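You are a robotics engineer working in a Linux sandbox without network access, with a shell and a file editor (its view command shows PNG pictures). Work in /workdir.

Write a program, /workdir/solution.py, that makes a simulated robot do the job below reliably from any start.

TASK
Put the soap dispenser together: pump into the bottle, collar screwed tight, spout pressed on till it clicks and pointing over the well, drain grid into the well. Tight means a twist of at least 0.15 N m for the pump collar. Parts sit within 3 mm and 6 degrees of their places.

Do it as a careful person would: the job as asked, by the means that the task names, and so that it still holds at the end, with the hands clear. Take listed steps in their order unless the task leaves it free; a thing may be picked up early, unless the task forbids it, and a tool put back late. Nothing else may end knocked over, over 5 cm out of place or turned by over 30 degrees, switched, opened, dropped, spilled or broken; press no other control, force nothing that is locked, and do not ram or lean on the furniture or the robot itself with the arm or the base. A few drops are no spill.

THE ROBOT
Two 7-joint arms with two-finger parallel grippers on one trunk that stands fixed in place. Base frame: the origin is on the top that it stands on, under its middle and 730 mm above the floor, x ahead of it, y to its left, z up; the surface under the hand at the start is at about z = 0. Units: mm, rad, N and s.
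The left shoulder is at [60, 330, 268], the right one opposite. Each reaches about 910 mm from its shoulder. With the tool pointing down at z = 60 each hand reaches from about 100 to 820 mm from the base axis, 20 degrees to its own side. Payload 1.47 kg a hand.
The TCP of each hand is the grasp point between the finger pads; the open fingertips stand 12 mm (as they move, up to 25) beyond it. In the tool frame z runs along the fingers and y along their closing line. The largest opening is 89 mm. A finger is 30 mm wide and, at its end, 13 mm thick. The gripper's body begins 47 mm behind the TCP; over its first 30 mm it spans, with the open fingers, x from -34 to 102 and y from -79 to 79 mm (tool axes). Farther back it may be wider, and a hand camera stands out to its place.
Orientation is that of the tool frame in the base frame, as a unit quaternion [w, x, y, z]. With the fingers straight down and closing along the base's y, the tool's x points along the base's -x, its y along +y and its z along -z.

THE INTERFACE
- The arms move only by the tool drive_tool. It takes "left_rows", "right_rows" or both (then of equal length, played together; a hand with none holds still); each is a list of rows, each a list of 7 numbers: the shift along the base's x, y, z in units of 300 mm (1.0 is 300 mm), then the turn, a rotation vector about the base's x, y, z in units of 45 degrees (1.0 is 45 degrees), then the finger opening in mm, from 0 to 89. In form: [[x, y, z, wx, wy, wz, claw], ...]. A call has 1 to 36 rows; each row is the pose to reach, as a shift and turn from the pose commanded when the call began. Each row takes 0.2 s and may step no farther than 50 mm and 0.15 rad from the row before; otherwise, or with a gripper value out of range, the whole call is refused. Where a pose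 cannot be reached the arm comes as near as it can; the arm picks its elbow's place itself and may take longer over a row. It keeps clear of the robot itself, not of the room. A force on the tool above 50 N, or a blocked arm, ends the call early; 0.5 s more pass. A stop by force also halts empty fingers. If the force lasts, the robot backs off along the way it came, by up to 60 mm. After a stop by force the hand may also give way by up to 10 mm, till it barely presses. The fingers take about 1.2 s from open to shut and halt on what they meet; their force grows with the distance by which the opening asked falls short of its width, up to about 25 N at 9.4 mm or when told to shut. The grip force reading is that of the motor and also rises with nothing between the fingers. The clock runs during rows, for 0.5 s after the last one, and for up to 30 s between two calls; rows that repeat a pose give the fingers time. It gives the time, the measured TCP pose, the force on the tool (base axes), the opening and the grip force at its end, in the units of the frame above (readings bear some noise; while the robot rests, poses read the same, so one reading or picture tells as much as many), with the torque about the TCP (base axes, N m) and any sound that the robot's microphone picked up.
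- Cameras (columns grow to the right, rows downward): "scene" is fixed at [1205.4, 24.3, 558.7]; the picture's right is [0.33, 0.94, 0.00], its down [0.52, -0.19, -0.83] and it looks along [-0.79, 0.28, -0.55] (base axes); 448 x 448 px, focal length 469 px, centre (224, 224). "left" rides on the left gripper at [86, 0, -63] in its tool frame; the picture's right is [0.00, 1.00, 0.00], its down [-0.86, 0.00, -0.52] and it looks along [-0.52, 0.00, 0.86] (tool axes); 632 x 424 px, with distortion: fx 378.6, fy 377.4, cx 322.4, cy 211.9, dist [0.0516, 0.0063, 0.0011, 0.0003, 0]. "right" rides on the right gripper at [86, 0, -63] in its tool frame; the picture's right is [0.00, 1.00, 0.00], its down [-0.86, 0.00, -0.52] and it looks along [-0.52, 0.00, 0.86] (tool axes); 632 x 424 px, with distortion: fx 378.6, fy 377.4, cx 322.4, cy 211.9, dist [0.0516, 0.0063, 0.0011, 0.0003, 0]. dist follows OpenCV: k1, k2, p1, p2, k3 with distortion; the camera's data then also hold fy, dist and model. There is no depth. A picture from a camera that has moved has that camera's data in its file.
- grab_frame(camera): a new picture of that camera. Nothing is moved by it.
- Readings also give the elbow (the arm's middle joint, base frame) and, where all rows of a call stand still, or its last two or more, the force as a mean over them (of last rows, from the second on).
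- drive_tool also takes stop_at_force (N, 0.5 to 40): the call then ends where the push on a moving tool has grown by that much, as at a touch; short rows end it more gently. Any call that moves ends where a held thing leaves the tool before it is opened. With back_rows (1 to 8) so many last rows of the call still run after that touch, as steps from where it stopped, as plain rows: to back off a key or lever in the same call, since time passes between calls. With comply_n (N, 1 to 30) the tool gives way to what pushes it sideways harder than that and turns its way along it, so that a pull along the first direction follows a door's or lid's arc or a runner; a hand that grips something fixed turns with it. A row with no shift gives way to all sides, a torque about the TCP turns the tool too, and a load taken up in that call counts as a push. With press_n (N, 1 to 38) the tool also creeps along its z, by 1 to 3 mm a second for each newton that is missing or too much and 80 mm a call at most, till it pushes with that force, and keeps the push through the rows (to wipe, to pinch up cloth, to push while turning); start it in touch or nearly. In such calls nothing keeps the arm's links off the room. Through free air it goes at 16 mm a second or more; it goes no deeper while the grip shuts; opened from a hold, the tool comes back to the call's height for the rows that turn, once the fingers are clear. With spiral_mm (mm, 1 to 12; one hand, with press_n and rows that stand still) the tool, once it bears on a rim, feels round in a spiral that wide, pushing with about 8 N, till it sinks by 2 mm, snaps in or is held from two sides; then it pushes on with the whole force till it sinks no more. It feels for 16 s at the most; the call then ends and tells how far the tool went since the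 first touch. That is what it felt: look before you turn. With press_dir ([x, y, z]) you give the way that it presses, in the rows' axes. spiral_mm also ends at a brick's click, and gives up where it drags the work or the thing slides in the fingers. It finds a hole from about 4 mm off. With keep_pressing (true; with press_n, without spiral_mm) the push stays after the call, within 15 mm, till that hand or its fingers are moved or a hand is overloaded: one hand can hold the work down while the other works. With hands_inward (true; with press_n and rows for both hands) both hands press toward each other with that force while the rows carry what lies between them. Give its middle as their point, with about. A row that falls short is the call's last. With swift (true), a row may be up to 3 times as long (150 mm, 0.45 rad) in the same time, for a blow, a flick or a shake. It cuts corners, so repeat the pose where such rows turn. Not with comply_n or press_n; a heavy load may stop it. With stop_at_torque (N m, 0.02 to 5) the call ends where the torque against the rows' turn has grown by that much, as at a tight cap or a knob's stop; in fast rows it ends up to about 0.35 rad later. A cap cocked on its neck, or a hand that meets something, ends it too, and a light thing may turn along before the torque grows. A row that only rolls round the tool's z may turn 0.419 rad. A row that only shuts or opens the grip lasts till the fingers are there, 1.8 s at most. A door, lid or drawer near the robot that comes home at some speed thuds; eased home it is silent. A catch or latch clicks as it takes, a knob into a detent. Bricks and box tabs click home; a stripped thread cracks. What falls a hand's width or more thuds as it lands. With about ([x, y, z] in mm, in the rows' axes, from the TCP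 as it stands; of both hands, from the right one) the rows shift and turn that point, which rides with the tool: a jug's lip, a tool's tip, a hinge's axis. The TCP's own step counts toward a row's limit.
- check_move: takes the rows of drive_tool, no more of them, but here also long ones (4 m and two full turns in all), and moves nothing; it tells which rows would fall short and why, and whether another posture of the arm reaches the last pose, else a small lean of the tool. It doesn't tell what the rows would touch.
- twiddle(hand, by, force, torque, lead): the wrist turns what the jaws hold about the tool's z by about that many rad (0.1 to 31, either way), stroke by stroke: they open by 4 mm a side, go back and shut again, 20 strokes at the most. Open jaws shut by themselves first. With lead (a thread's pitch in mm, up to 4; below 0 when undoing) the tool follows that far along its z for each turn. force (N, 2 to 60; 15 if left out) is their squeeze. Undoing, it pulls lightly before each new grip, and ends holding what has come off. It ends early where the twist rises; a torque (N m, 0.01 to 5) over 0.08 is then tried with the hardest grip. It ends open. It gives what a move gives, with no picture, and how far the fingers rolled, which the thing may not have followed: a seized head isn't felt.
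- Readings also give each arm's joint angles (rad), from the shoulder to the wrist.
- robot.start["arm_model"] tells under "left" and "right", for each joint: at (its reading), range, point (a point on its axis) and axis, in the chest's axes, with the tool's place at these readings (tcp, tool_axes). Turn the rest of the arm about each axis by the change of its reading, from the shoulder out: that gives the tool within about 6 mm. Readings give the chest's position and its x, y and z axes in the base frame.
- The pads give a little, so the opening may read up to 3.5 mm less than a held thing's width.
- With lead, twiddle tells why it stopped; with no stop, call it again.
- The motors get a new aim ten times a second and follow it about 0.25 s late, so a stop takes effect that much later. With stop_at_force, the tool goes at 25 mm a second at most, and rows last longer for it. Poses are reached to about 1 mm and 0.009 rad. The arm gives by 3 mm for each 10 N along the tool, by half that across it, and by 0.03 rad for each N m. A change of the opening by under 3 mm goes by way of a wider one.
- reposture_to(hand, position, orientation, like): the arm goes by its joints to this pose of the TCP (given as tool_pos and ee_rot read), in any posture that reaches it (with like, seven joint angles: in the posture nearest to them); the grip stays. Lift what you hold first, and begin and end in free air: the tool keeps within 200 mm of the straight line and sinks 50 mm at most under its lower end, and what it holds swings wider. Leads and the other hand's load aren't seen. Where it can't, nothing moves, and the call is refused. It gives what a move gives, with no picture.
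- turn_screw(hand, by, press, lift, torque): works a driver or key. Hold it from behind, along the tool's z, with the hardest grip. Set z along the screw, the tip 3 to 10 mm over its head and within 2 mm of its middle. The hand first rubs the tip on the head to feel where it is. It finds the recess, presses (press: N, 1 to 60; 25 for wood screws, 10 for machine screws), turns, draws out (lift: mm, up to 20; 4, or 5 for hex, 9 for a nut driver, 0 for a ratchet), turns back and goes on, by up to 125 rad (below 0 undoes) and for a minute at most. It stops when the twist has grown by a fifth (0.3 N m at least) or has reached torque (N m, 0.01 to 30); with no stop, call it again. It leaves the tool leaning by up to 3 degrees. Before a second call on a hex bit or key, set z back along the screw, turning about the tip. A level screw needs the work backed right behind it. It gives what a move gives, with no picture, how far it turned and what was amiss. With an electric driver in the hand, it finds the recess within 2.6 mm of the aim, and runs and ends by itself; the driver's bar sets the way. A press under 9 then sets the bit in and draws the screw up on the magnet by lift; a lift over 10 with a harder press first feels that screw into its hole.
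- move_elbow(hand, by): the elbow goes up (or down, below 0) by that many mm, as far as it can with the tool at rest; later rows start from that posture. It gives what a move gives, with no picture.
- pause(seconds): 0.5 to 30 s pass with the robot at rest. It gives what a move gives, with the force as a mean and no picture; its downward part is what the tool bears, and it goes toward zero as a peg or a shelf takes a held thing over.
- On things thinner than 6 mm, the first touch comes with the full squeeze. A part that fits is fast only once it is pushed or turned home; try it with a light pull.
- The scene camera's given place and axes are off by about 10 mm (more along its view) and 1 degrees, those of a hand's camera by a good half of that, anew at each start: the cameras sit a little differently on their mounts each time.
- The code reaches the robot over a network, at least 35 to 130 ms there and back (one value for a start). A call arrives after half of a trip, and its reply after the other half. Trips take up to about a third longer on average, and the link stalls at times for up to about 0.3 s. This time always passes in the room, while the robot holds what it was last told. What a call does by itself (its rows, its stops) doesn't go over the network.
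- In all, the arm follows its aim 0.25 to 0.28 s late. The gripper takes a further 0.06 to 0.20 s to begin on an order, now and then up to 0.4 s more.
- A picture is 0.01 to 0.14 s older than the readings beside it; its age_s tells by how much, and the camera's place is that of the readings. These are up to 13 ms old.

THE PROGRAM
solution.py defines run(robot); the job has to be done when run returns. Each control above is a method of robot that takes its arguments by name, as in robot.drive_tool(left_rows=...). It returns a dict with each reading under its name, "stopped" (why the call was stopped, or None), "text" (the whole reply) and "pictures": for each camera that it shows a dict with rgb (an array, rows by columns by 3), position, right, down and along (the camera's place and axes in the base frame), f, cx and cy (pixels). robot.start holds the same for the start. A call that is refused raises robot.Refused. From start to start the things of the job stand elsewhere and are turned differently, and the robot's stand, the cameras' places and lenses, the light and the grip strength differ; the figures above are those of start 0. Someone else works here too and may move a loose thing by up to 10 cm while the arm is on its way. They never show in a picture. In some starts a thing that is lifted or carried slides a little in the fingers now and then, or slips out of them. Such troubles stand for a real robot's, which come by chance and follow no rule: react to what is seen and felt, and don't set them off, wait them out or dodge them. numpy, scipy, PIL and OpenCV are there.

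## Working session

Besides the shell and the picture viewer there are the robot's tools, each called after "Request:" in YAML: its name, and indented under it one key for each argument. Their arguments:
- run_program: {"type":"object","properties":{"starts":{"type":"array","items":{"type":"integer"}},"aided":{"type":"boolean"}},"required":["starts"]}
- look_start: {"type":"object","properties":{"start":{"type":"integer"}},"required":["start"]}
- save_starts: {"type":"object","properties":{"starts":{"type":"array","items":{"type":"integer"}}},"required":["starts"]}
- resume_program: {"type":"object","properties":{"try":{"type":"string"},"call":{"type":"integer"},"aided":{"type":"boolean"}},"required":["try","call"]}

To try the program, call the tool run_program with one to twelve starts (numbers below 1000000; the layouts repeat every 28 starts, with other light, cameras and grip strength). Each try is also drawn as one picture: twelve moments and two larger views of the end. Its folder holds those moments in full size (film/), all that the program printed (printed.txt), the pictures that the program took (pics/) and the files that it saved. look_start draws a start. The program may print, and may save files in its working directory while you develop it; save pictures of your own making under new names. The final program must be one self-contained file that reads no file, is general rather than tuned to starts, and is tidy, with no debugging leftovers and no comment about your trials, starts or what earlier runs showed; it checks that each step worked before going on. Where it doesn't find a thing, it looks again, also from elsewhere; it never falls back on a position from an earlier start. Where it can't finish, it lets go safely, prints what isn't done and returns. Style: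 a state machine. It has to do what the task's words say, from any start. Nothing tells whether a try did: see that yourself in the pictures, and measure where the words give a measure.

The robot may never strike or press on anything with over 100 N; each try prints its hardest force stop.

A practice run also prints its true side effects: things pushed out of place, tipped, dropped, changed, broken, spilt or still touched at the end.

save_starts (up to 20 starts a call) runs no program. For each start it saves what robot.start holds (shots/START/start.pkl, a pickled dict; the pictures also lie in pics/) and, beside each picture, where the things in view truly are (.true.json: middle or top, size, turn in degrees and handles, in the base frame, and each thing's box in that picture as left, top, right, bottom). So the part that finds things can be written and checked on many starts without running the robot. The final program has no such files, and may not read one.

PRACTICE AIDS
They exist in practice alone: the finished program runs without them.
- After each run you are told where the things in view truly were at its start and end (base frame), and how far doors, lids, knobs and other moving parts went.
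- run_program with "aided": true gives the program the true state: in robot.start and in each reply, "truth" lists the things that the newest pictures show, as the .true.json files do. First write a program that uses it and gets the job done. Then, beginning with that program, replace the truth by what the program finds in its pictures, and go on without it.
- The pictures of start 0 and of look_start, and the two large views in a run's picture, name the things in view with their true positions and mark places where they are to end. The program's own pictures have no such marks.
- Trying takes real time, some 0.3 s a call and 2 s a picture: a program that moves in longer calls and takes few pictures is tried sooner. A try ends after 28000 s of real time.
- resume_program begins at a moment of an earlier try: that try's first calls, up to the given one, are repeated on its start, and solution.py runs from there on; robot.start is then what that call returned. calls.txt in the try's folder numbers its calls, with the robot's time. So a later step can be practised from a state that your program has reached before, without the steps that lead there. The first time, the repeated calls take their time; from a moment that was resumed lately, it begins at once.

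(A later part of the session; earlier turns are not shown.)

```bash
cd /workdir; cat dev/src/c_vision.py
```

```text
# ---------------------------------------------------------------------------- pictures

ON_TABLE = (30, 30, 0, 0, 0, 30)
MOUNT_DOUBT = (6, 6, 8, 0.6, 0.6, 0.6)
FAINTEST = 2.5      # the least step in colour that counts as an edge


def grown(mask, pixels):
    return cv2.dilate(mask, np.ones((2 * pixels + 1, 2 * pixels + 1), np.uint8))


class View:
    """A picture of the hand camera, with the camera's and the tool's place."""

    def __init__(self, picture, tool, gap, mount):
        self.rgb = cv2.GaussianBlur(np.asarray(picture["rgb"], np.float32), (0, 0), 0.7)
        self.size = np.array(self.rgb.shape[1::-1])
        axes = np.array([picture["right"], picture["down"], picture["along"]], float).T
        self.given = Pose(picture["position"], Rotation.from_matrix(axes).as_matrix())
        self.focal = np.array([picture["f"], picture.get("fy", picture["f"])])
        self.centre = np.array([picture["cx"], picture["cy"]])
        self.lens = np.array(picture.get("dist", np.zeros(5)), float)
        self.tool, self.gap = tool, gap
        self.remount(mount)

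    def remount(self, mount):
        self.eye = self.given @ mount
        self.fingers = self.silhouette([self.tool @ box(*b) for b in finger_boxes(self.gap)])

    def pixels(self, local):
        """Pixels of points given in the camera's frame."""
        x, y = np.clip(local[:, :2] / np.maximum(local[:, 2:], 1.0), -2.5, 2.5).T
        k1, k2, p1, p2, _ = self.lens
        r = x * x + y * y
        gain = 1 + k1 * r + k2 * r * r
        bent = np.c_[x * gain + 2 * p1 * x * y + p2 * (r + 2 * x * x),
                     y * gain + 2 * p2 * x * y + p1 * (r + 2 * y * y)]
        return bent * self.focal + self.centre

    def project(self, points):
        return self.pixels(self.eye.inv() @ points)

    def inside(self, pixels, margin=0):
        return ((pixels >= margin) & (pixels <= self.size - 1 - margin)).all(-1)

    def read(self, image, pixels):
        """The image's values at the pixels, which are rows by columns by 2."""
        where = np.ascontiguousarray(pixels, np.float32)
        return cv2.remap(image, where, None, cv2.INTER_LINEAR, borderMode=cv2.BORDER_REPLICATE)

    def silhouette(self, solids):
        mask = np.zeros(self.rgb.shape[:2], np.uint8)
        for solid in solids:
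            corners = np.round(self.project(solid) * 8).astype(np.int32)
            cv2.fillConvexPoly(mask, cv2.convexHull(corners), 1, shift=3)
        return mask

    def colours(self):
        """For each colour the pixels that a thing of it may show, with the table taken as white."""
        grey = self.rgb.mean(2)
        low, high = np.percentile(grey, [55, 90])
        white = np.median(self.rgb[(grey >= low) & (grey <= high)], axis=0)
        red, green, blue = np.moveaxis(self.rgb / white, 2, 0)
        light = (red + green + blue) / 3
        warm, yellow = (red - green) / (light + 0.1), (green - blue) / (light + 0.1)
        plain = (np.abs(warm) < 0.07) & (np.abs(yellow) < 0.1)
        masks = {"teal": (warm < -0.06) & (yellow > -0.1), "wood": (warm > 0.1) & (yellow > 0.12),
                 "black": plain & (light < 0.5), "pale": plain & (light > 0.5), "metal": plain & (light > 0.3)}
        return {colour: mask.astype(np.uint8) for colour, mask in masks.items()}

    def table(self):
        """The part of the picture that the smooth, pale table top spans."""
        grey = self.rgb.mean(2)
        grain = cv2.blur(np.abs(cv2.blur(grey, (3, 3)) - cv2.blur(grey, (7, 7))), (11, 11))
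        pale = self.colours["pale"] > 0
        smooth = pale & (grain < 2 * np.percentile(grain[pale], 25))
        patches, _ = cv2.findContours(smooth.astype(np.uint8), cv2.RETR_EXTERNAL, cv2.CHAIN_APPROX_SIMPLE)
        patches = [patch for patch in patches if cv2.contourArea(patch) > 2500]
        mask = np.zeros(grey.shape, np.uint8)
        if patches:
            cv2.fillConvexPoly(mask, cv2.convexHull(np.vstack(patches)), 1)
        return grown(mask, 14)

    def covered(self, mask, pixels):
        u, v = np.clip(np.round(pixels), 0, self.size - 1).astype(int).T
        return mask[v, u] > 0


def along_loop(points, pixels, spacing):
    """Evenly spaced points on a closed line, and the line's normals in the picture."""
    steps = np.roll(pixels, -1, 0) - pixels
    lengths = np.linalg.norm(steps, axis=1) + 1e-9
    ends = np.r_[0, np.cumsum(lengths)]
    marks = np.arange(spacing / 2, ends[-1], spacing)
    side = np.searchsorted(ends, marks) - 1
    share = ((marks - ends[side]) / lengths[side])[:, None]
    spots = points[side] * (1 - share) + np.roll(points, -1, 0)[side] * share
    return spots, steps[side, ::-1] * [1, -1] / lengths[side, None]


def model_edges(shape, project, eye, spacing):
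    """Points on the outlines and creases that are seen from the eye, in the shape's frame."""
    found = []
    for solid in shape.outlined:
        pixels = project(solid)
        hull = cv2.convexHull(pixels.astype(np.float32), returnPoints=False)[:, 0]
        found.append(along_loop(solid[hull], pixels[hull], spacing))
    outline_count = sum(len(points) for points, _ in found)
    found += [along_loop(crease, project(crease), spacing) for crease in shape.creases]
    points, normals = (np.vstack(column) for column in zip(*found))
    outline = np.arange(len(points)) < outline_count
    seen = ~shape.hides(points, eye)
    return points[seen], normals[seen], outline[seen]


class Edges:
    """A shape's edges as a view should show them, and the steps in the picture near them."""

    def __init__(self, view, shape, pose, others, reach):
        self.view = view
        eye = view.eye.p
        points, normals, outline = model_edges(
            shape, lambda p: view.project(pose @ p), pose.inv() @ eye, spacing=3)
        placed = pose @ points
        pixels = view.project(placed)
        outmost = outline & ~view.covered(view.silhouette([pose @ s for s in shape.outlined]), pixels + 2.5 * normals)
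        wanted = outmost | ~outline | (shape.colour != "teal")
        for other, where in others:
            if np.linalg.norm(where.p - pose.p) < 260:
                wanted[wanted] = ~other.hides(where.inv() @ placed[wanted], where.inv() @ eye, -0.5)
        usable = wanted & view.inside(pixels, 4) & ~view.covered(grown(view.fingers, 3), pixels)
        self.tolerance = max(1.2, 0.55 * view.focal[0] / np.linalg.norm(pose @ shape.middle - eye))
        self.share_in_view = usable.sum() / max(wanted.sum(), 1)
        self.points, self.normals, self.pixels = points[usable], normals[usable], pixels[usable]
        self.just_inside = (pixels - 3 * normals)[usable & outmost]
        if usable.any():
            self.offsets, self.strengths = self.steps(reach)
        else:
            self.offsets = self.strengths = np.zeros((0, 3))

    def steps(self, reach):
        """The three clearest steps in colour across each edge point."""
        offsets = np.arange(-reach - 1.0, reach + 1.1, 0.5)
        line = self.pixels[:, None] + offsets[None, :, None] * self.normals[:, None]
        sideways = self.normals[:, None, ::-1] * [1, -1]
        profile = sum(self.view.read(self.view.rgb, line + k * sideways) for k in range(-2, 3)) / 5
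        slope = np.linalg.norm(profile[:, 2:] - profile[:, :-2], axis=2)
        before, here, after = slope[:, :-2], slope[:, 1:-1], slope[:, 2:]
        peaks = np.where((here > before) & (here >= after), here, 0)
        exact = offsets[2:-2] + 0.25 * (before - after) / np.minimum(before - 2 * here + after, -1e-6)
        best = np.argsort(-peaks, axis=1)[:, :3]
        return np.take_along_axis(exact, best, 1), np.take_along_axis(peaks, best, 1)

    def shift(self, pose, eye):
        """How far each edge point moves across its edge with the shape and the camera so placed."""
        pixels = self.view.pixels(eye.inv() @ pose @ self.points)
        return ((pixels - self.pixels) * self.normals).sum(1)

    def match(self, shift, scale):
        """Each point's distance from its likeliest step, and the trust in that."""
        misses = self.offsets - shift[:, None]
        trust = self.strengths ** 2 / (self.strengths ** 2 + FAINTEST ** 2) / (1 + (misses / scale) ** 2)
        best = (trust * self.strengths ** 0.2).argmax(1)[:, None]
        return np.take_along_axis(misses, best, 1)[:, 0], np.take_along_axis(trust, best, 1)[:, 0]

    def support(self):
        """The share of the edge points that the picture bears out."""
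        hits = ((np.abs(self.offsets) < self.tolerance) & (self.strengths > FAINTEST)).any(1)
        return hits.sum() / max(len(hits), 25)


def fit(views, shape, pose, doubt, others=(), reaches=(7, 4, 2), axes=None, mount=None):
    """Moves the shape until its edges lie on those of the pictures.

    doubt is how far it may be off along and about the axes (0 holds it). With a mount the
    camera's seat on the hand is fitted too. Gives the pose and the mount.
    """
    doubts = np.r_[doubt, MOUNT_DOUBT if mount else np.zeros(6)].astype(float)
    free = np.nonzero(doubts)[0]
    axes = np.kron(np.eye(2), np.eye(3) if axes is None else axes)

    def placed(values):
        seat = mount and mount.nudged(values[6:])
        return pose.nudged(axes @ values[:6]), seat

    def shifts(edges, values):
        where, seat = placed(values)
        return [e.shift(where, e.view.given @ seat if seat else e.view.eye) for e in edges]

    values = np.zeros(12)
    for reach in reaches:
        edges = [Edges(view, shape, placed(values)[0], others, reach) for view in views]
        now = np.concatenate(shifts(edges, values))
        slopes = np.array([np.concatenate(shifts(edges, values + 0.01 * np.eye(12)[k])) - now
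                           for k in free]).T / 0.01
        for scale in reach * np.array([0.6, 0.45, 0.35, 0.25]):
            matches = [e.match(s, scale) for e, s in zip(edges, shifts(edges, values))]
            misses, trust = (np.concatenate(column) for column in zip(*matches))
            weighted = slopes.T * trust / max(scale, 1.0) ** 2
            stiffness = 1 / doubts[free] ** 2
            values[free] += np.linalg.solve(weighted @ slopes + np.diag(stiffness),
                                            weighted @ misses - stiffness * values[free])
        if mount:
            for view in views:
                view.remount(placed(values)[1])
    return placed(values)


def credit(view, shape, pose, others=(), share=0.25):
    """How well the view shows the shape at that pose, from 0 to 1; that share of it has to be in view."""
    edges = Edges(view, shape, pose, others, 3)
    colour = view.covered(view.colours[shape.colour], edges.just_inside).sum() / max(len(edges.just_inside), 1)
    return edges.support() * min(1.0, colour / 0.5) * min(1.0, edges.share_in_view / share)


def best_fit(views, shape, starts, doubt, others, share=0.25, axes=None):
    """The credit and the pose of the best of the fits from these starts."""
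    def tried(start, reaches=(7, 4, 2)):
        pose, _ = fit(views, shape, start, doubt, others, reaches, axes)
        return np.mean([credit(view, shape, pose, others, share) for view in views]), pose

    found = sorted(map(tried, starts), key=lambda entry: -entry[0])
    if not found:
        return 0.0, None
    if found[0][0] < 0.9:
        found += [tried(starts[0], (2, 2, 2)), tried(starts[0], (14, 8, 4, 2))]
    best = max(found, key=lambda entry: entry[0])
    return max([best] + [tried(best[1] @ alike, (2, 1.5)) for alike in shape.alikes], key=lambda entry: entry[0])


def direction_maps(view, allowed, xs, ys, z):
    """For eight directions, where the picture laid out on the plane at z has an edge across it."""
    cell = xs[1] - xs[0]
    plane = np.stack(np.broadcast_arrays(xs[None, :], ys[:, None], z), axis=-1)
    pixels = view.project(plane.reshape(-1, 3)).reshape(len(ys), len(xs), 2)
    blur = 0.4 * cell * view.focal[0] / max(view.eye.p[2] - z, 50)
    flat = view.read(cv2.GaussianBlur(view.rgb, (0, 0), blur), pixels)
    slope = (cv2.Sobel(flat, -1, 1, 0) + 1j * cv2.Sobel(flat, -1, 0, 1)) / 4
    tensor = (slope ** 2).sum(2)
    field = tensor / (np.abs(tensor) + 14.0 ** 2) * view.read(allowed, pixels) * view.inside(pixels, 2)
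    answers = [np.maximum((field * np.exp(-1j * np.pi * k / 4)).real, 0).astype(np.float32) for k in range(8)]
    maps = np.array([cv2.blur(cv2.dilate(answer ** 2, np.ones((2, 2))), (2, 2), anchor=(0, 0)) for answer in answers])
    return maps - 0.7 * maps.mean(0)


def candidates(view, shape, rest, centre, span, others, count=5):
    """The likeliest poses of a shape that rests so, within span (x, y) of the centre."""
    extent = np.linalg.norm((rest @ shape.corners)[:, :2], axis=1).max()
    cell = np.clip(extent / 36, 1.5, 3.0)
    margin = int(extent / cell) + 2
    xs, ys = (c + cell * np.arange(-int(s / cell) - margin, int(s / cell) + margin + 1) for c, s in zip(centre, span))

    def from_above(points):
        points = rest @ points
        return points[:, :2] * 400 / (400 - points[:, 2:])

    points, normals, _ = model_edges(shape, from_above, rest.inv() @ (400 * UP), spacing=cell)
    chosen = np.linspace(0, len(points) - 1, 90).astype(int)
    points, across = rest @ points[chosen], np.degrees(np.arctan2(*normals[chosen].T[::-1]))
    levels = np.round(points[:, 2] / 6)
    taken = view.silhouette([where @ solid for other, where in others for solid in other.solids]) | view.fingers
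    allowed = grown(view.colours[shape.colour], 3) & (1 - grown(taken, 3))
    if shape.colour not in ("teal", "wood"):
        allowed &= view.table
    maps = {level: direction_maps(view, allowed.astype(np.float32), xs, ys, points[levels == level, 2].mean())
            for level in set(levels)}
    period = shape.period if abs(rest.R[2, 2]) > 0.999 else 360
    rows, columns = len(ys) - 2 * margin, len(xs) - 2 * margin
    best, best_yaw = np.zeros((2, rows, columns), np.float32)
    for yaw in np.arange(0, max(period, 1), 5):
        score = np.zeros_like(best)
        cells = np.round((points @ turn("z", yaw).T)[:, :2] / cell).astype(int) + margin
        for (i, j), level, direction in zip(cells, levels, np.round((across + yaw) / 22.5).astype(int) % 8):
            score += maps[level][direction, j:j + rows, i:i + columns]
        best_yaw[score > best] = yaw
        best = np.maximum(best, score)
    peaks = np.argwhere((best == cv2.dilate(best, np.ones((7, 7)))) & (best > 0.08 * len(points)))
    peaks = sorted(peaks, key=lambda peak: -best[tuple(peak)])[:count]
    return [Pose((xs[i + margin], ys[j + margin], 0), turn("z", best_yaw[j, i])) @ rest for j, i in peaks]


def detect(view, shape, rests, centre, span, others=(), hints=()):
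    """The credit and the pose of the shape's best match in the view."""
    starts = [pose for rest in rests for pose in candidates(view, shape, rest, centre, span, others)]
    return best_fit([view], shape, [*hints, *starts], ON_TABLE, others, share=0.5)
```

```bash
cd /workdir; cat dev/src/d_arm.py dev/src/e_plan.py
```

```text
# ---------------------------------------------------------------------------- the arm

OPEN = 89.0
SHOULDER = np.array([60.0, 330.0, 268.0])
CAMERA = np.array([86.0, 0.0, -64.0])
SIGHT = np.array([-0.517, 0.0, 0.856])
DOWN = np.diag([1.0, -1.0, -1.0])


class Setback(Exception):
    """A step did not work out."""


def aimed(heading, lean=0.0, side=0.0):
    """Tool axes: fingers down, the camera on the side of heading, leaning toward it by lean."""
    return turn("z", heading) @ turn("x", side) @ turn("y", -lean) @ DOWN


def swing_of(R):
    """The rotation vector that takes the fingers from straight down to their direction."""
    axis = np.cross(-UP, R[:, 2])
    return axis / (np.linalg.norm(axis) + 1e-9) * np.degrees(np.arccos(np.clip(-R[2, 2], -1, 1)))


def heading_of(R):
    return Pose(R=spin(-swing_of(R)) @ R).yaw


def viewpoint(target, heading, lean, distance):
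    """The tool's pose from which the camera looks at the target from that distance."""
    R = aimed(heading, lean)
    return Pose(target - R @ (CAMERA + distance * SIGHT), R)


def between(start, end, share):
    """A pose on the way; the wrist rolls through heading 0, never across its end stop."""
    def mixed(first, last):
        return first + share * (last - first)

    swing, heading = mixed(swing_of(start.R), swing_of(end.R)), mixed(heading_of(start.R), heading_of(end.R))
    return Pose(mixed(start.p, end.p), spin(swing) @ aimed(heading))


def line(start, end, step):
    """Poses from start to end that lie at most step apart."""
    angle = np.linalg.norm(swing_of(end.R) - swing_of(start.R)) + abs(heading_of(end.R) - heading_of(start.R))
    count = max(1, int(np.ceil(max(np.linalg.norm(end.p - start.p) / step, angle / 6))))
    return [between(start, end, k / count) for k in range(1, count + 1)]


def tool_pose(reply, hand):
    axes = Rotation.from_quat(np.roll(reply[hand + "_ee_rot"], -1)).as_matrix()
    return Pose(reply[hand + "_tool_pos"], axes)


def row(origin, pose, opening):
    step = origin.step_to(pose)
    return [*(step[:3] / 300).tolist(), *(step[3:] / 45).tolist(), float(opening)]


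class Arm:
    """The left arm and its camera. tool is the measured pose, aim the commanded one."""

    def __init__(self, robot):
        self.robot = robot
        self.mount = Pose()
        self.opening = OPEN
        self.sounds = ""
        self.take(robot.start)
        self.aim = self.tool

    def take(self, reply):
        self.reply = reply
        self.tool = tool_pose(reply, "left")
        self.gap = reply["left_finger_gap"]
        self.joints = reply["left_joint angles"]
        self.force = np.array(reply.get("left_mean force", reply["left_contact_force"]))
        self.sounds += "".join(text for text in reply["text"].splitlines() if text.startswith("heard"))
        return reply

    def reposture(self, pose):
        """Goes to the pose with the elbow up and the wrist in the middle of its range."""
        quaternion = np.roll(Rotation.from_matrix(pose.R).as_quat(), 1)
        self.take(self.robot.reposture_to(hand="left", position=pose.p.tolist(),
                                          orientation=quaternion.tolist(), like=[0, 0.3, 0, 1.5, 0, 1.2, 0]))
        self.aim = pose

    def play(self, poses, **options):
        """Runs through the poses, one a row. Gives why it was stopped, or None."""
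        while poses:
            count = 1
            while count < min(len(poses), 36) and np.linalg.norm(self.aim.step_to(poses[count])[3:]) < 170:
                count += 1
            batch, poses = poses[:count], poses[count:]
            rows = [row(self.aim, pose, self.opening) for pose in batch]
            reply = self.take(self.robot.drive_tool(left_rows=rows, **options))
            stopped = reply["stopped"] or ("out of reach" if "out of reach" in reply["text"] else None)
            self.aim = self.tool if stopped else batch[-1]
            if stopped:
                return stopped
        return None

    def go(self, *stops, step=30.0, hold=2, **options):
        poses = []
        for stop in stops:
            poses += line(poses[-1] if poses else self.aim, stop, step)
        return self.play(poses + poses[-1:] * hold, **options)

    def move(self, *stops, **options):
        """Like go, where nothing should be in the way."""
        stopped = self.go(*stops, **options)
        if stopped:
            raise Setback("the arm was stopped: " + stopped)

    def approach(self, goal, step=5.0):
        """Goes gently to the goal and makes up for what the arm falls short of it."""
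        self.move(goal, step=step, stop_at_force=4.5)
        for _ in range(2):
            miss = self.tool.step_to(goal)
            if np.linalg.norm(miss[:3]) < 0.9 and np.linalg.norm(miss[3:]) < 0.8:
                break
            self.move(self.aim.nudged(0.7 * miss), step=3)
        self.aim = between(goal, self.tool, 0.3)

    def sink(self, depth, force, step=1.0):
        """Feels its way straight down. True if it met that force."""
        return bool(self.go(self.aim.shifted(-depth * UP), step=step, hold=1, stop_at_force=force))

    def set_fingers(self, opening):
        self.opening = opening
        self.play([self.aim] * 3)

    def twiddle(self, turns, torque):
        """Screws on what is between the fingers. True if the twist rose to the torque."""
        reply = self.take(self.robot.twiddle(hand="left", by=2 * np.pi * turns, force=20, torque=torque, lead=PITCH))
        self.aim, self.opening = self.tool, self.gap
        roll = -np.degrees(self.joints[6])
        shares = np.linspace(0, 1, int(abs(roll) / 7) + 2)
        self.play([self.aim.nudged(np.r_[0, 0, 0, roll * share * UP]) for share in shares])
        return "twist" in (reply["stopped"] or "")

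    def park_right(self):
        """Lifts the right hand out of the left one's way."""
        start = tool_pose(self.robot.start, "right")
        if start.p[1] > -200:
            raised = Pose((*start.p[:2], 420), start.R)
            poses = line(start, raised, 30) + line(raised, Pose((380, -230, 420), start.R), 30)
            self.take(self.robot.drive_tool(right_rows=[row(start, pose, OPEN) for pose in poses]))

    def look(self):
        picture = self.robot.grab_frame(camera="left")["pictures"]["left"]
        return View(picture, self.tool, self.gap, self.mount)


# ---------------------------------------------------------------------------- planning

STRETCH = 643.0
HAND_BOXES = [((-29, 29), (-52, 52), (-62, -47)), ((-35, 35), (-52, 52), (-80, -62)),
              ((-38, 38), (-52, 52), (-185, -80)),
              ((-60, 60), (-60, 60), (-300, -185)), ((-57, -30), (-16, 16), (-124, -80)),
              ((72, 111), (-23, 23), (-105, -62)), ((30, 95), (-23, 23), (-130, -85)),
              ((-8, 8), (-88, 88), (-92, -42))]
HAND_CORNERS = np.vstack([box(*b) for b in HAND_BOXES])


@dataclasses.dataclass(frozen=True, eq=False)
class Part:
    """A part to be fitted, and how it is held and put in its place."""

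    shape: Shape
    seat: Pose          # its place when let go, in the dispenser's frame
    entry: float        # how far above that place it first may touch
    snug: float         # how far above that place the fit gets close
    floor: float        # the height on it that the fingertips stay above
    width: float
    lift: float         # how far it has to rise to come free
    lean: float         # the hand's preferred lean
    skews: tuple        # how far the closing line may turn from its y; () if it is round

    @property
    def name(self):
        return self.shape.name


PARTS = (
    Part(PUMP, Pose((NECK_X, 0, NECK_TOP - FLANGE)), FLANGE, 38, FLANGE + 2, 14, 102, 8, ()),
    Part(COLLAR, Pose((NECK_X, 0, 103)), 45, 9, 0, 36, 12, 0, ()),
    Part(SPOUT, Pose((NECK_X, 0, 138)), 10, 10, 0, 26, 12, 0, (0, -12, 12, -22, 22)),
    Part(GRID, Pose((WELL_X, 0, WELL_FLOOR)), 30, 30, DECK - 1, 22, 12, -20, (0,)),
)


def cloud_of(things):
    return np.vstack([pose @ shape.cloud for shape, pose in things])


def stretch(tool):
    """How far the wrist is from the shoulder with the tool so."""
    flange = tool @ (0, 0, -247) - SHOULDER
    along = flange @ tool.R[:, 2]
    return np.hypot(along, np.sqrt(flange @ flange - along ** 2) - 76)


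def azimuth(point):
    return np.degrees(np.arctan2(*(point - SHOULDER)[1::-1]))


def within_reach(tool):
    """The pose, with the fingers leaning outward as far as is needed to reach it."""
    axis = turn("z", azimuth(tool.p)) @ [0, -2, 0]
    for _ in range(25):
        if stretch(tool) > STRETCH - 8:
            tool = tool.nudged(np.r_[0, 0, 0, axis])
    return tool


def clearance(tool, opening, cloud):
    """The hand's distance, up to 20, from the cloud and, but for its fingers, from the table."""
    inner = opening / 2
    fingers = [((-16, 16), (inner, inner + 14), (-30, fingertip(opening))),
               ((-16, 16), (inner, inner + 31), (-60, fingertip(opening) - 45))]
    low, high = np.moveaxis(np.array(HAND_BOXES + fingers, float), 2, 0)
    local = tool.inv() @ cloud
    local[:, 1] = np.abs(local[:, 1])
    local = local[((local > low.min(0) - 20) & (local < high.max(0) + 20)).all(1), None]
    beyond = np.maximum(np.maximum(low - local, local - high), 0)
    return min(np.sqrt(np.einsum("ijk,ijk->ij", beyond, beyond).min(initial=400)), (tool @ HAND_CORNERS)[:, 2].min())


def strain(tools, opening, cloud):
    """How awkward these poses of the tool are; infinite if one can't be taken."""
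    reach = max(stretch(tool) for tool in tools)
    roll = max(abs(wrap(heading_of(tool.R) - azimuth(tool.p))) for tool in tools)
    if reach > STRETCH or roll > 140:
        return np.inf
    room = min(clearance(tool, opening, cloud) for tool in tools)
    if room < 3:
        return np.inf
    return max(reach - STRETCH + 20, 0) + max(roll - 100, 0) / 2 + roll / 20 + 3 * max(16 - room, 0)


def grasp_pose(part, pose, heading, lean, side=0.0, offset=0.0):
    """The tool's pose for holding an upright part as low as the fingertips may go."""
    R = aimed(heading, lean, side)
    rise = 2.5 + 8 * abs(R[2, 2]) + 16 * abs(R[2, 0]) + offset * R[2, 0] + (part.width / 2 + 7) * abs(R[2, 1])
    point = pose @ (0, 0, part.floor + rise)
    return Pose(point - R @ (offset, 0, fingertip(part.width) - 8), R)


def grasps(part, pose):
    """Poses of the tool that hold the part, each with its cost."""
    if part.skews:
        headings = [(pose.yaw + half + skew, abs(skew) + half / 20) for half in (0, 180) for skew in part.skews]
    else:
        headings = [(heading, 0) for heading in range(-150, 151, 10)]
    sides = (0, -3, 3, -6, 6) if part.skews else (0,)
    for (heading, cost), lean, side, offset in itertools.product(headings, range(-32, 33, 4), sides, (0, -6, 6)):
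        yield (cost + abs(lean - part.lean) + 6 * abs(side) + 3 * abs(offset),
               grasp_pose(part, pose, heading, lean, side, offset))


def way_out(part, tool):
    """The poses by which the hand comes to a grasp, from the grasp upward."""
    straight = [tool, tool.shifted(part.lift * UP)]
    return straight + [within_reach(straight[1].shifted(z * UP)) for z in (25, 60)]


def way_in(part, tool, dispenser):
    """The poses by which the held part comes to its place, from that place upward."""
    hover = tool.shifted((part.entry + 10) * UP)
    if part.shape is not GRID:
        return [tool, hover]
    past_nozzle = hover.shifted(dispenser.R @ (35, 0, 15))
    return [tool, hover, past_nozzle]


def best_seat(part, grip, dispenser, cloud):
    """The part's place, turned as suits the hand that holds it so, and the cost of that."""
    yaws = np.arange(0, 360, part.shape.period or 15)
    options = []
    for yaw in yaws:
        seat = dispenser @ part.seat @ Pose(R=turn("z", yaw))
        tool = seat @ grip.inv()
        options.append((strain(way_in(part, tool, dispenser), part.width + 12, cloud), seat))
    return min(options, key=lambda option: option[0])


def best_grasp(part, pose, dispenser, cloud):
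    """The easiest pose of the tool from which the part can be lifted and fitted, or None."""
    best, lowest, seat_costs = None, np.inf, {}
    for cost, tool in sorted(grasps(part, pose), key=lambda option: option[0]):
        if cost >= lowest:
            break
        cost += strain(way_out(part, tool), part.width + 22, cloud)
        if cost < lowest:
            grip = tool.inv() @ pose
            key = tuple(np.round(grip.R[:, 2] if part.shape.period == 0 else grip.R.ravel(), 2))
            if key not in seat_costs:
                seat_costs[key] = best_seat(part, grip, dispenser, cloud)[0]
            cost += seat_costs[key]
        if cost < lowest:
            best, lowest = tool, cost
    return best
```

```bash
cd /workdir; cat dev/src/f_job.py; cat dev/debug.py
```

```text
# ---------------------------------------------------------------------------- the job

OVERVIEWS = [viewpoint(np.array([x, y, 0.0]), heading, lean, distance) for x, y, heading, lean, distance in (
    (660, 360, 0, 22, 400), (660, 100, 0, 22, 400), (690, 230, 0, 30, 300),
    (660, -60, -30, 25, 360), (660, 540, 20, 25, 360), (560, 230, 0, 5, 400))]
SEEN = 0.6
MOST_SETBACKS = 14
COLLAR_DOWN = 94.0
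TIGHT = 0.25


class Job:
    """The state machine: each state is a method that returns the next one."""

    def __init__(self, robot):
        self.arm = Arm(robot)
        self.todo = list(PARTS)
        self.loose = {}         # shape: its pose on the table
        self.fitted = {}        # shape: its pose in the dispenser's frame
        self.secured = set()    # the collar once it is tight, the spout once it has clicked
        self.grip = None        # the held part's pose in the tool's frame
        self.origin = None      # the pose that the held part was taken from
        self.seat = None        # where the held part is to go, in the dispenser's frame
        self.way_back = []      # the poses by which the hand gets clear of where it is
        self.setbacks = 0

    def run(self):
        state = self.prepare
        while state:
            try:
                state = state()
            except (Setback, self.arm.robot.Refused) as trouble:
                print("Setback:", trouble)
                self.setbacks += 1
                state = self.recover if self.setbacks < MOST_SETBACKS + 3 else None
        if self.todo:
            print("Not done:", ", ".join(part.name for part in self.todo))

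    # ------------------------------------------------------------ what is known

    @property
    def part(self):
        return self.todo[0]

    @property
    def dispenser(self):
        return self.loose[DISPENSER]

    def others(self, shape=None):
        """All known things but this one and the held one, each as shape and pose."""
        things = list(self.loose.items()) + [(s, self.dispenser @ pose) for s, pose in self.fitted.items()]
        return [(s, pose) for s, pose in things if s is not shape]

    def blockers(self, shape):
        held = [(self.part.shape, self.arm.tool @ self.grip)] if self.grip else []
        return self.others(shape) + held

    def refresh(self, views, shape):
        """Measures a loose thing anew."""
        doubt = ON_TABLE if shape.period else (30, 30, 0, 0, 0, 0)
        score, pose = best_fit(views, shape, [self.loose[shape]], doubt, self.blockers(shape), share=0.15)
        if score < SEEN:
            raise Setback("the %s is not where it was" % shape.name)
        self.loose[shape] = pose

    def measure_grip(self, view):
        """Measures how the part lies in the fingers, in which it may have slid or swung."""
        shape, pose = self.part.shape, view.tool @ self.grip
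        pads, closing = view.tool @ (0, 0, fingertip(view.gap) - 8), view.tool.R[:, 1]
        starts = [Pose(pads, spin(swing * closing)) @ pose.shifted(-pads - drop * UP)
                  for drop in (0, 6, 12, 18) for swing in (0, -12, 12, -24, 24, -40, 40)]
        across = np.cross(closing, pose.R[:, 2])
        axes = np.c_[across, np.cross(pose.R[:, 2], across), pose.R[:, 2]]
        doubt = (4, 1, 4, 0.5, 8, 4 if shape.period else 0)
        score, pose = best_fit([view], shape, starts, doubt, self.others(), axes=axes)
        if score < SEEN:
            raise Setback("the %s is not seen in the fingers" % shape.name)
        self.grip = view.tool.inv() @ pose

    def measure_fitted(self, views, part):
        """Measures a part on the dispenser. Gives its shift and turn from its seat."""
        shape = part.shape
        starts = [self.fitted[shape] @ Pose((0, 0, z), turn("z", yaw))
                  for z in (0, -5, 5, -10) for yaw in ((0, -8, 8) if shape is SPOUT else (0,))]
        doubt = (2, 2, 3, 2, 2, 10 if shape.period else 0)
        score, pose = best_fit(views, shape, [self.dispenser @ start for start in starts], doubt, self.others(shape))
        if score < SEEN:
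            del self.fitted[shape]
            raise Setback("the %s is not seen on the dispenser" % shape.name)
        pose = self.fitted[shape] = self.dispenser.inv() @ pose
        return pose.p - part.seat.p, max(pose.tilt, abs(wrap(pose.yaw, shape.period)) if shape.period else 0)

    # ------------------------------------------------------------ moves

    def travel(self, goal):
        """Out of where it is, up over all things, across, and down to the goal."""
        arm = self.arm
        self.back_off()
        top = max([(pose @ shape.corners)[:, 2].max() for shape, pose in self.others()], default=170)
        hang = max(28, *(-(HAND_CORNERS @ pose.R[2]).min() for pose in (arm.aim, goal)))
        if self.grip:
            hang = max(hang, np.linalg.norm(self.grip @ self.part.shape.corners, axis=1).max())
        ends = [within_reach(Pose((*pose.p[:2], max(pose.p[2], top + hang + 12)), pose.R)) for pose in (arm.aim, goal)]
        arm.move(*ends)
        if ends[1].p[2] > goal.p[2] + 1:
            arm.move(goal, step=5, stop_at_force=5)

    def back_off(self):
        way, self.way_back = [pose for pose in self.way_back if pose.p[2] > self.arm.aim.p[2] + 1], []
        if way:
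            self.arm.move(*way, step=10)

    def close_on(self, pose):
        """Shuts the fingers on the part that has this pose."""
        arm, part = self.arm, self.part
        arm.set_fingers(0)
        if abs(arm.gap - part.width) > 3.5:
            arm.set_fingers(part.width + 14)
            raise Setback("the fingers did not close on the " + part.name)
        self.loose.pop(part.shape, None)
        self.fitted.pop(part.shape, None)
        self.grip = arm.tool.inv() @ pose
        self.grip.p[1] -= (self.grip @ (0, 0, part.floor))[1]

    def look_at_dispenser(self):
        """Two views from the side and from the well's end, by which it is measured anew."""
        self.back_off()
        self.arm.opening = OPEN
        target, yaw = self.dispenser @ (-10, 0, 85), self.dispenser.yaw
        headings = sorted((wrap(yaw - 90, 180), wrap(yaw, 360) if abs(wrap(yaw)) < 125 else wrap(yaw + 180)),
                          key=lambda heading: abs(heading - heading_of(self.arm.aim.R)))
        views = []
        for heading in headings:
            self.travel(within_reach(viewpoint(target, heading, 8, 230)))
            views.append(self.arm.look())
        self.refresh(views, DISPENSER)
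        return views

    # ------------------------------------------------------------ states: finding things

    def prepare(self):
        self.arm.park_right()
        self.arm.reposture(OVERVIEWS[0])
        return self.calibrate

    def calibrate(self):
        """Finds the camera's true seat on the hand from views of the dispenser."""
        arm = self.arm
        for overview in OVERVIEWS:
            self.travel(overview)
            views = [arm.look()]
            score, pose = detect(views[0], DISPENSER, [Pose()], (650, overview.p[1]), (170, 280))
            if score > 0.5:
                break
        else:
            raise Setback("the dispenser was not found")
        mount = Pose()
        for x, z, heading, lean, distance in ((0, 50, -90, 15, 300), (-30, 70, -85, 0, 240), (-30, 70, 0, 0, 240),
                                              (-30, 70, 85, 0, 240), (0, 50, 90, 15, 300)):
            self.travel(within_reach(viewpoint(pose @ (x, 0, z), heading, lean, distance)))
            views.append(arm.look())
            views[-1].remount(mount)
            pose, mount = fit(views, DISPENSER, pose, ON_TABLE, reaches=(22, 14, 8, 4), mount=mount)
        pose, mount = fit(views, DISPENSER, pose, ON_TABLE, reaches=(4, 3, 2, 2), mount=mount)
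        if min(credit(view, DISPENSER, pose) for view in views) < SEEN:
            raise Setback("the views of the dispenser don't agree")
        arm.mount, self.loose[DISPENSER] = mount, pose
        return self.survey

    def survey(self):
        """Finds all things that are loose on the table."""
        arm, current = self.arm, self.part.shape
        away = set(self.fitted) | ({current} if self.grip else set())
        wanted = [shape for shape in (DISPENSER, HOLDER, GRID, COLLAR, SPOUT) if shape not in away]
        scores = dict.fromkeys(wanted, 0.0)
        for number, overview in enumerate(OVERVIEWS):
            self.travel(overview)
            if number == 0 and max(abs(arm.joints[0]), abs(arm.joints[2])) > 1.0:
                arm.reposture(overview)
            view = arm.look()
            for shape in wanted:
                hints = [self.loose[shape]] if shape in self.loose else []
                score, pose = detect(view, shape, [Pose()], (650, overview.p[1]), (170, 280),
                                     self.blockers(shape), hints)
                if score > max(scores[shape], SEEN):
                    scores[shape], self.loose[shape] = score, pose
            if number > 0 and all(scores.get(shape, 1) > 0.7 for shape in (DISPENSER, HOLDER, current)):
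                break
        for shape in (DISPENSER, HOLDER if current is PUMP else current):
            if scores.get(shape) == 0:
                raise Setback("the %s was not found" % shape.name)
        if current in away:
            return self.carry if self.grip else self.inspect
        if current is PUMP:
            self.loose[PUMP] = self.loose[HOLDER] @ Pose((0, 0, HOLDER_TOP - FLANGE))
        return self.pick

    # ------------------------------------------------------------ states: fitting a part

    def pick(self):
        arm, part, shape = self.arm, self.part, self.part.shape
        grasp = best_grasp(part, self.loose[shape], self.dispenser, cloud_of(self.others(shape)))
        if grasp is None:
            raise Setback("there is no room to take the " + part.name)
        hold = self.loose[shape].inv() @ grasp
        arm.opening = part.width + 22
        self.travel(within_reach(grasp.shifted(72 * UP)))
        self.refresh([arm.look()], shape)
        self.way_back = [arm.aim]
        arm.move(within_reach((self.loose[shape] @ hold).shifted((45 if shape is PUMP else 27) * UP)),
                 step=5, stop_at_force=4)
        self.refresh([arm.look()], shape)
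        self.origin = self.loose[shape]
        arm.approach(self.origin @ hold)
        self.close_on(self.origin)
        self.way_back = way_out(part, arm.aim)[1:]
        return self.carry

    def carry(self):
        """Brings the held part over its place."""
        part = self.part
        cost, seat = best_seat(part, self.grip, self.dispenser, cloud_of(self.others()))
        if cost == np.inf:
            return self.put_back
        self.seat = self.dispenser.inv() @ seat
        self.travel(way_in(part, seat @ self.grip.inv(), self.dispenser)[-1])
        return self.align

    def align(self):
        """Looks at the held part and its place, and lines them up."""
        arm, part = self.arm, self.part
        for _ in range(4):
            view = arm.look()
            self.measure_grip(view)
            self.refresh([view], DISPENSER)
            way = way_in(part, self.dispenser @ self.seat @ self.grip.inv(), self.dispenser)
            miss = arm.tool.step_to(way[1])
            if np.linalg.norm(miss[:3]) < 4 and np.linalg.norm(miss[3:]) < 2:
                self.way_back = way[1:]
                return self.insert
            if strain(way, part.width + 12, cloud_of(self.others())) == np.inf:
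                return self.carry
            swung = np.linalg.norm(miss[3:]) > 5
            self.way_back = way[2:]
            arm.move(way[-1].shifted(8 * UP) if swung else way[1], step=4, stop_at_force=4)
        raise Setback("the %s could not be lined up" % part.name)

    def insert(self):
        """Lowers the part into its place, giving way to what pushes it aside."""
        arm, part = self.arm, self.part
        goal = self.dispenser @ self.seat @ self.grip.inv()
        arm.approach(goal.shifted((part.snug + 4) * UP), step=3)
        arm.sounds = ""
        for _ in range(5):
            touched = arm.sink(arm.tool.p[2] - goal.p[2] + 5, force=3.5, step=1.2)
            short = arm.tool.p[2] - goal.p[2]
            if not touched or short < 2.5:
                return self.press if part.shape is SPOUT else self.release
            arm.go(arm.aim.shifted(0.25 * np.clip(arm.force, -4, 4) * (1, 1, 0)), hold=1)
        raise Setback("the %s stopped %.0f mm short" % (part.name, short))

    def press(self):
        """Presses the held spout down until it clicks."""
        arm = self.arm
        for _ in range(12):
            if "snap" in arm.sounds:
                self.secured.add(SPOUT)
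            if SPOUT in self.secured or arm.force[2] > 14:
                break
            arm.go(arm.aim.shifted(-1.2 * UP), hold=1)
        return self.release

    def release(self):
        arm, part = self.arm, self.part
        self.fitted[part.shape] = self.dispenser.inv() @ arm.tool @ self.grip
        self.grip = None
        arm.aim = arm.tool
        arm.set_fingers(part.width + 12)
        self.way_back = way_in(part, arm.aim, self.dispenser)[1:] if part.shape is GRID else [arm.aim.shifted(50 * UP)]
        return self.inspect

    def inspect(self):
        """Checks the part on the dispenser, and chooses what it still needs."""
        part, shape = self.part, self.part.shape
        shift, angle = self.measure_fitted(self.look_at_dispenser(), part)
        placed = np.linalg.norm(shift[:2]) < 2.3 and shift[2] < 3.3 and angle < 4
        if not placed:
            raise Setback("the %s does not sit right" % part.name)
        if shape is COLLAR and not (shape in self.secured and self.fitted[shape].p[2] < COLLAR_DOWN + 2.5):
            return self.screw
        if shape is SPOUT and shape not in self.secured:
            raise Setback("the spout has not clicked")
        self.todo.pop(0)
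        return self.survey if self.todo else self.finish

    def screw(self):
        """Runs the collar down its thread, then tightens it in a short stroke."""
        arm = self.arm
        height = min(self.fitted[COLLAR].p[2], self.part.seat.p[2])

        def grasp():
            collar = self.dispenser @ Pose((NECK_X, 0, height))
            return grasp_pose(self.part, collar, azimuth(collar.p), 0)

        arm.opening = 54
        self.travel(grasp().shifted(55 * UP))
        self.refresh([arm.look()], DISPENSER)
        self.way_back = [arm.aim]
        arm.approach(grasp())
        start = arm.tool.p[2]
        turns = max(height - COLLAR_DOWN, 0) / PITCH + 0.6
        if any(arm.twiddle(turns / 2, 0.07) for _ in range(2)) and arm.twiddle(0.08, TIGHT):
            self.secured.add(COLLAR)
        self.fitted[COLLAR] = Pose((NECK_X, 0, max(height + arm.tool.p[2] - start, COLLAR_DOWN)))
        return self.inspect

    # ------------------------------------------------------------ states: troubles and the end

    def recover(self):
        """Gets clear and goes on from a new look at everything."""
        arm = self.arm
        if self.grip:
            arm.set_fingers(0)
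            if arm.gap < 2.5:
                print("The %s has slipped out of the fingers." % self.part.name)
                self.grip = None
                arm.set_fingers(40)
        self.back_off()
        if self.setbacks >= MOST_SETBACKS:
            return self.put_back if self.grip else self.finish
        return self.survey if DISPENSER in self.loose else self.calibrate

    def put_back(self):
        """Sets the held part down where it came from."""
        arm, part = self.arm, self.part
        way = way_out(part, self.origin @ self.grip.inv())
        self.travel(way[-1])
        self.way_back = way[1:]
        arm.move(*way[-2:0:-1], step=5, stop_at_force=4)
        arm.sink(part.lift + 8, force=3, step=2)
        self.loose[part.shape], self.grip = self.origin, None
        arm.set_fingers(part.width + 14)
        return self.recover

    def finish(self):
        self.travel(OVERVIEWS[0])
        return None


def run(robot):
    Job(robot).run()


# ==== practice only: logging ====
import pickle as _pk, time as _tm, traceback as _tb
np.set_printoptions(precision=2, suppress=True, linewidth=220)
_L = open('log.txt', 'w', buffering=1); _S = dict(n=0, truth={}, state='', job=None)
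_TN = {'soap dispenser': DISPENSER, 'pump holder': HOLDER, 'pump collar': COLLAR, 'pump spout': SPOUT, 'drain grid': GRID, 'soap pump': PUMP}
_NM = {v: k for k, v in _TN.items()}
def _log(*a): print(*a, file=_L)
def _ps(p): return '%s yaw %.1f tilt %.1f' % (p.p, p.yaw, p.tilt) if p else None
def _tr(shape):
    t = _S['truth'].get(_NM[shape])
    if not t: return ''
    c = np.array(t['centre'][:2], float)
    if shape is SPOUT and t['tilt'] < 20: c -= 22.5 * turn('z', t['yaw'])[:2, 0]
    return ' TRUE %s z%s yaw %s tilt %s' % (c, t['foot_top_z'], t['yaw'], t['tilt'])
class _Robot:
    def __init__(s, r): s._r = r; s.start = r.start; s.Refused = r.Refused; s.k = 0
    def __getattr__(s, name):
        f = getattr(s._r, name)
        def call(**kw):
            s.k += 1; rep = f(**kw)
            if name == 'grab_frame':
                _S['truth'] = {**(_S['truth'] if _S['state'] == 'survey' else {}), **{t['name']: t for t in rep.get('truth') or []}}; _S['n'] += 1; j = _S['job']
                d = dict(rep['pictures'][kw['camera']]); d['rep'] = {k: v for k, v in j.arm.reply.items() if k not in ('pictures', 'arm_model')}; d['truth'] = rep.get('truth')
                pk = lambda p: p and (p.p, p.R)
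                d['job'] = dict(mount=pk(j.arm.mount), grip=pk(j.grip), loose={_NM[k]: pk(v) for k, v in j.loose.items()}, fitted={_NM[k]: pk(v) for k, v in j.fitted.items()}, part=j.todo and j.part.name, state=_S['state'])
                _S['n'] == 1 and _log(list(rep)); nm = 'v%02d_%s_%s' % (_S['n'], j.part.name if j.todo else 'end', _S['state']); _pk.dump(d, open(nm + '.pkl', 'wb')); _log('  #%d look' % s.k, nm)
            elif 'left_tool_pos' in rep:
                t = tool_pose(rep, 'left'); ex = [l for l in rep['text'].split('\n') if l and not l.startswith(('left_', 'right_', 'chest', 'time', 'stopped', 'left joints allow', 'right joints allow'))]
                _log('  #%d %s%s t%.0f' % (s.k, name[:5], len(kw.get('left_rows', [])) or '', rep['time']), t.p, 'h%.1f l%.1f' % (heading_of(t.R), np.degrees(np.arcsin(t.R[2, 0]))), 'F', rep.get('left_mean force', rep['left_contact_force']), 'Tz', rep['left_ft_torque'][2], 'gap', rep['left_finger_gap'], rep['left_gripper_force'], 'J', np.round(rep['left_joint angles'], 1), (rep['stopped'] or '')[:70], ex or '')
            return rep
        return call
def _wrap(name, after):
    f = getattr(Job, name)
    def g(self, *a, **k):
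        r = f(self, *a, **k); after(self, r, *a); return r
    setattr(Job, name, g)
_bf = best_fit
def best_fit(views, shape, *a, **k):
    r = _bf(views, shape, *a, **k)
    if _S['state'] not in ('survey', 'calibrate'): _log('    fit', shape.name, 'credit %.2f' % r[0], _ps(r[1]), _tr(shape))
    else: _S.setdefault('det', []).append('%s %.2f' % (shape.name, r[0]))
    return r
_wrap('measure_fitted', lambda j, r, v, part: _log('    fitted', part.name, r[0], 'angle %.1f' % r[1]))
_wrap('measure_grip', lambda j, r, v: _log('    grip', j.grip.p, 'axis', j.grip.R[:, 2] * 57.3))
_ap = Arm.approach
def _approach(self, goal, **k):
    _ap(self, goal, **k); _log('    approach miss', self.tool.step_to(goal))
Arm.approach = _approach
_wrap('calibrate', lambda j, r: _log('    mount', Pose().step_to(j.arm.mount), _ps(j.dispenser), _tr(DISPENSER)))
_wrap('survey', lambda j, r: [_log('    scores', _S.pop('det'))] + [_log('    found', s.name, _ps(p), _tr(s)) for s, p in j.loose.items()])
def _state(name):
    f = getattr(Job, name)
    def g(self):
        _S['state'] = name; _log('==', name, self.part.name if self.todo else '', 'real %.0f' % (_tm.time() - _S['t0']))
        try: return f(self)
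        except Setback as e: _log('!! SETBACK', e); raise
    setattr(Job, name, g)
import inspect as _in
for _n, _f in list(vars(Job).items()):
    if callable(_f) and _n in 'align put_back retake tap prepare calibrate survey pick carry insert press release inspect screw tighten advance recover finish set_down review point regrasp unscrew give_up'.split(): _state(_n)
def run(robot):
    _S['t0'] = _tm.time(); _S['job'] = j = Job(_Robot(robot))
    try: j.run()
    except Exception: _log(_tb.format_exc()); print(_tb.format_exc()[-600:])
    _log('end real %.0f' % (_tm.time() - _S['t0']))
```

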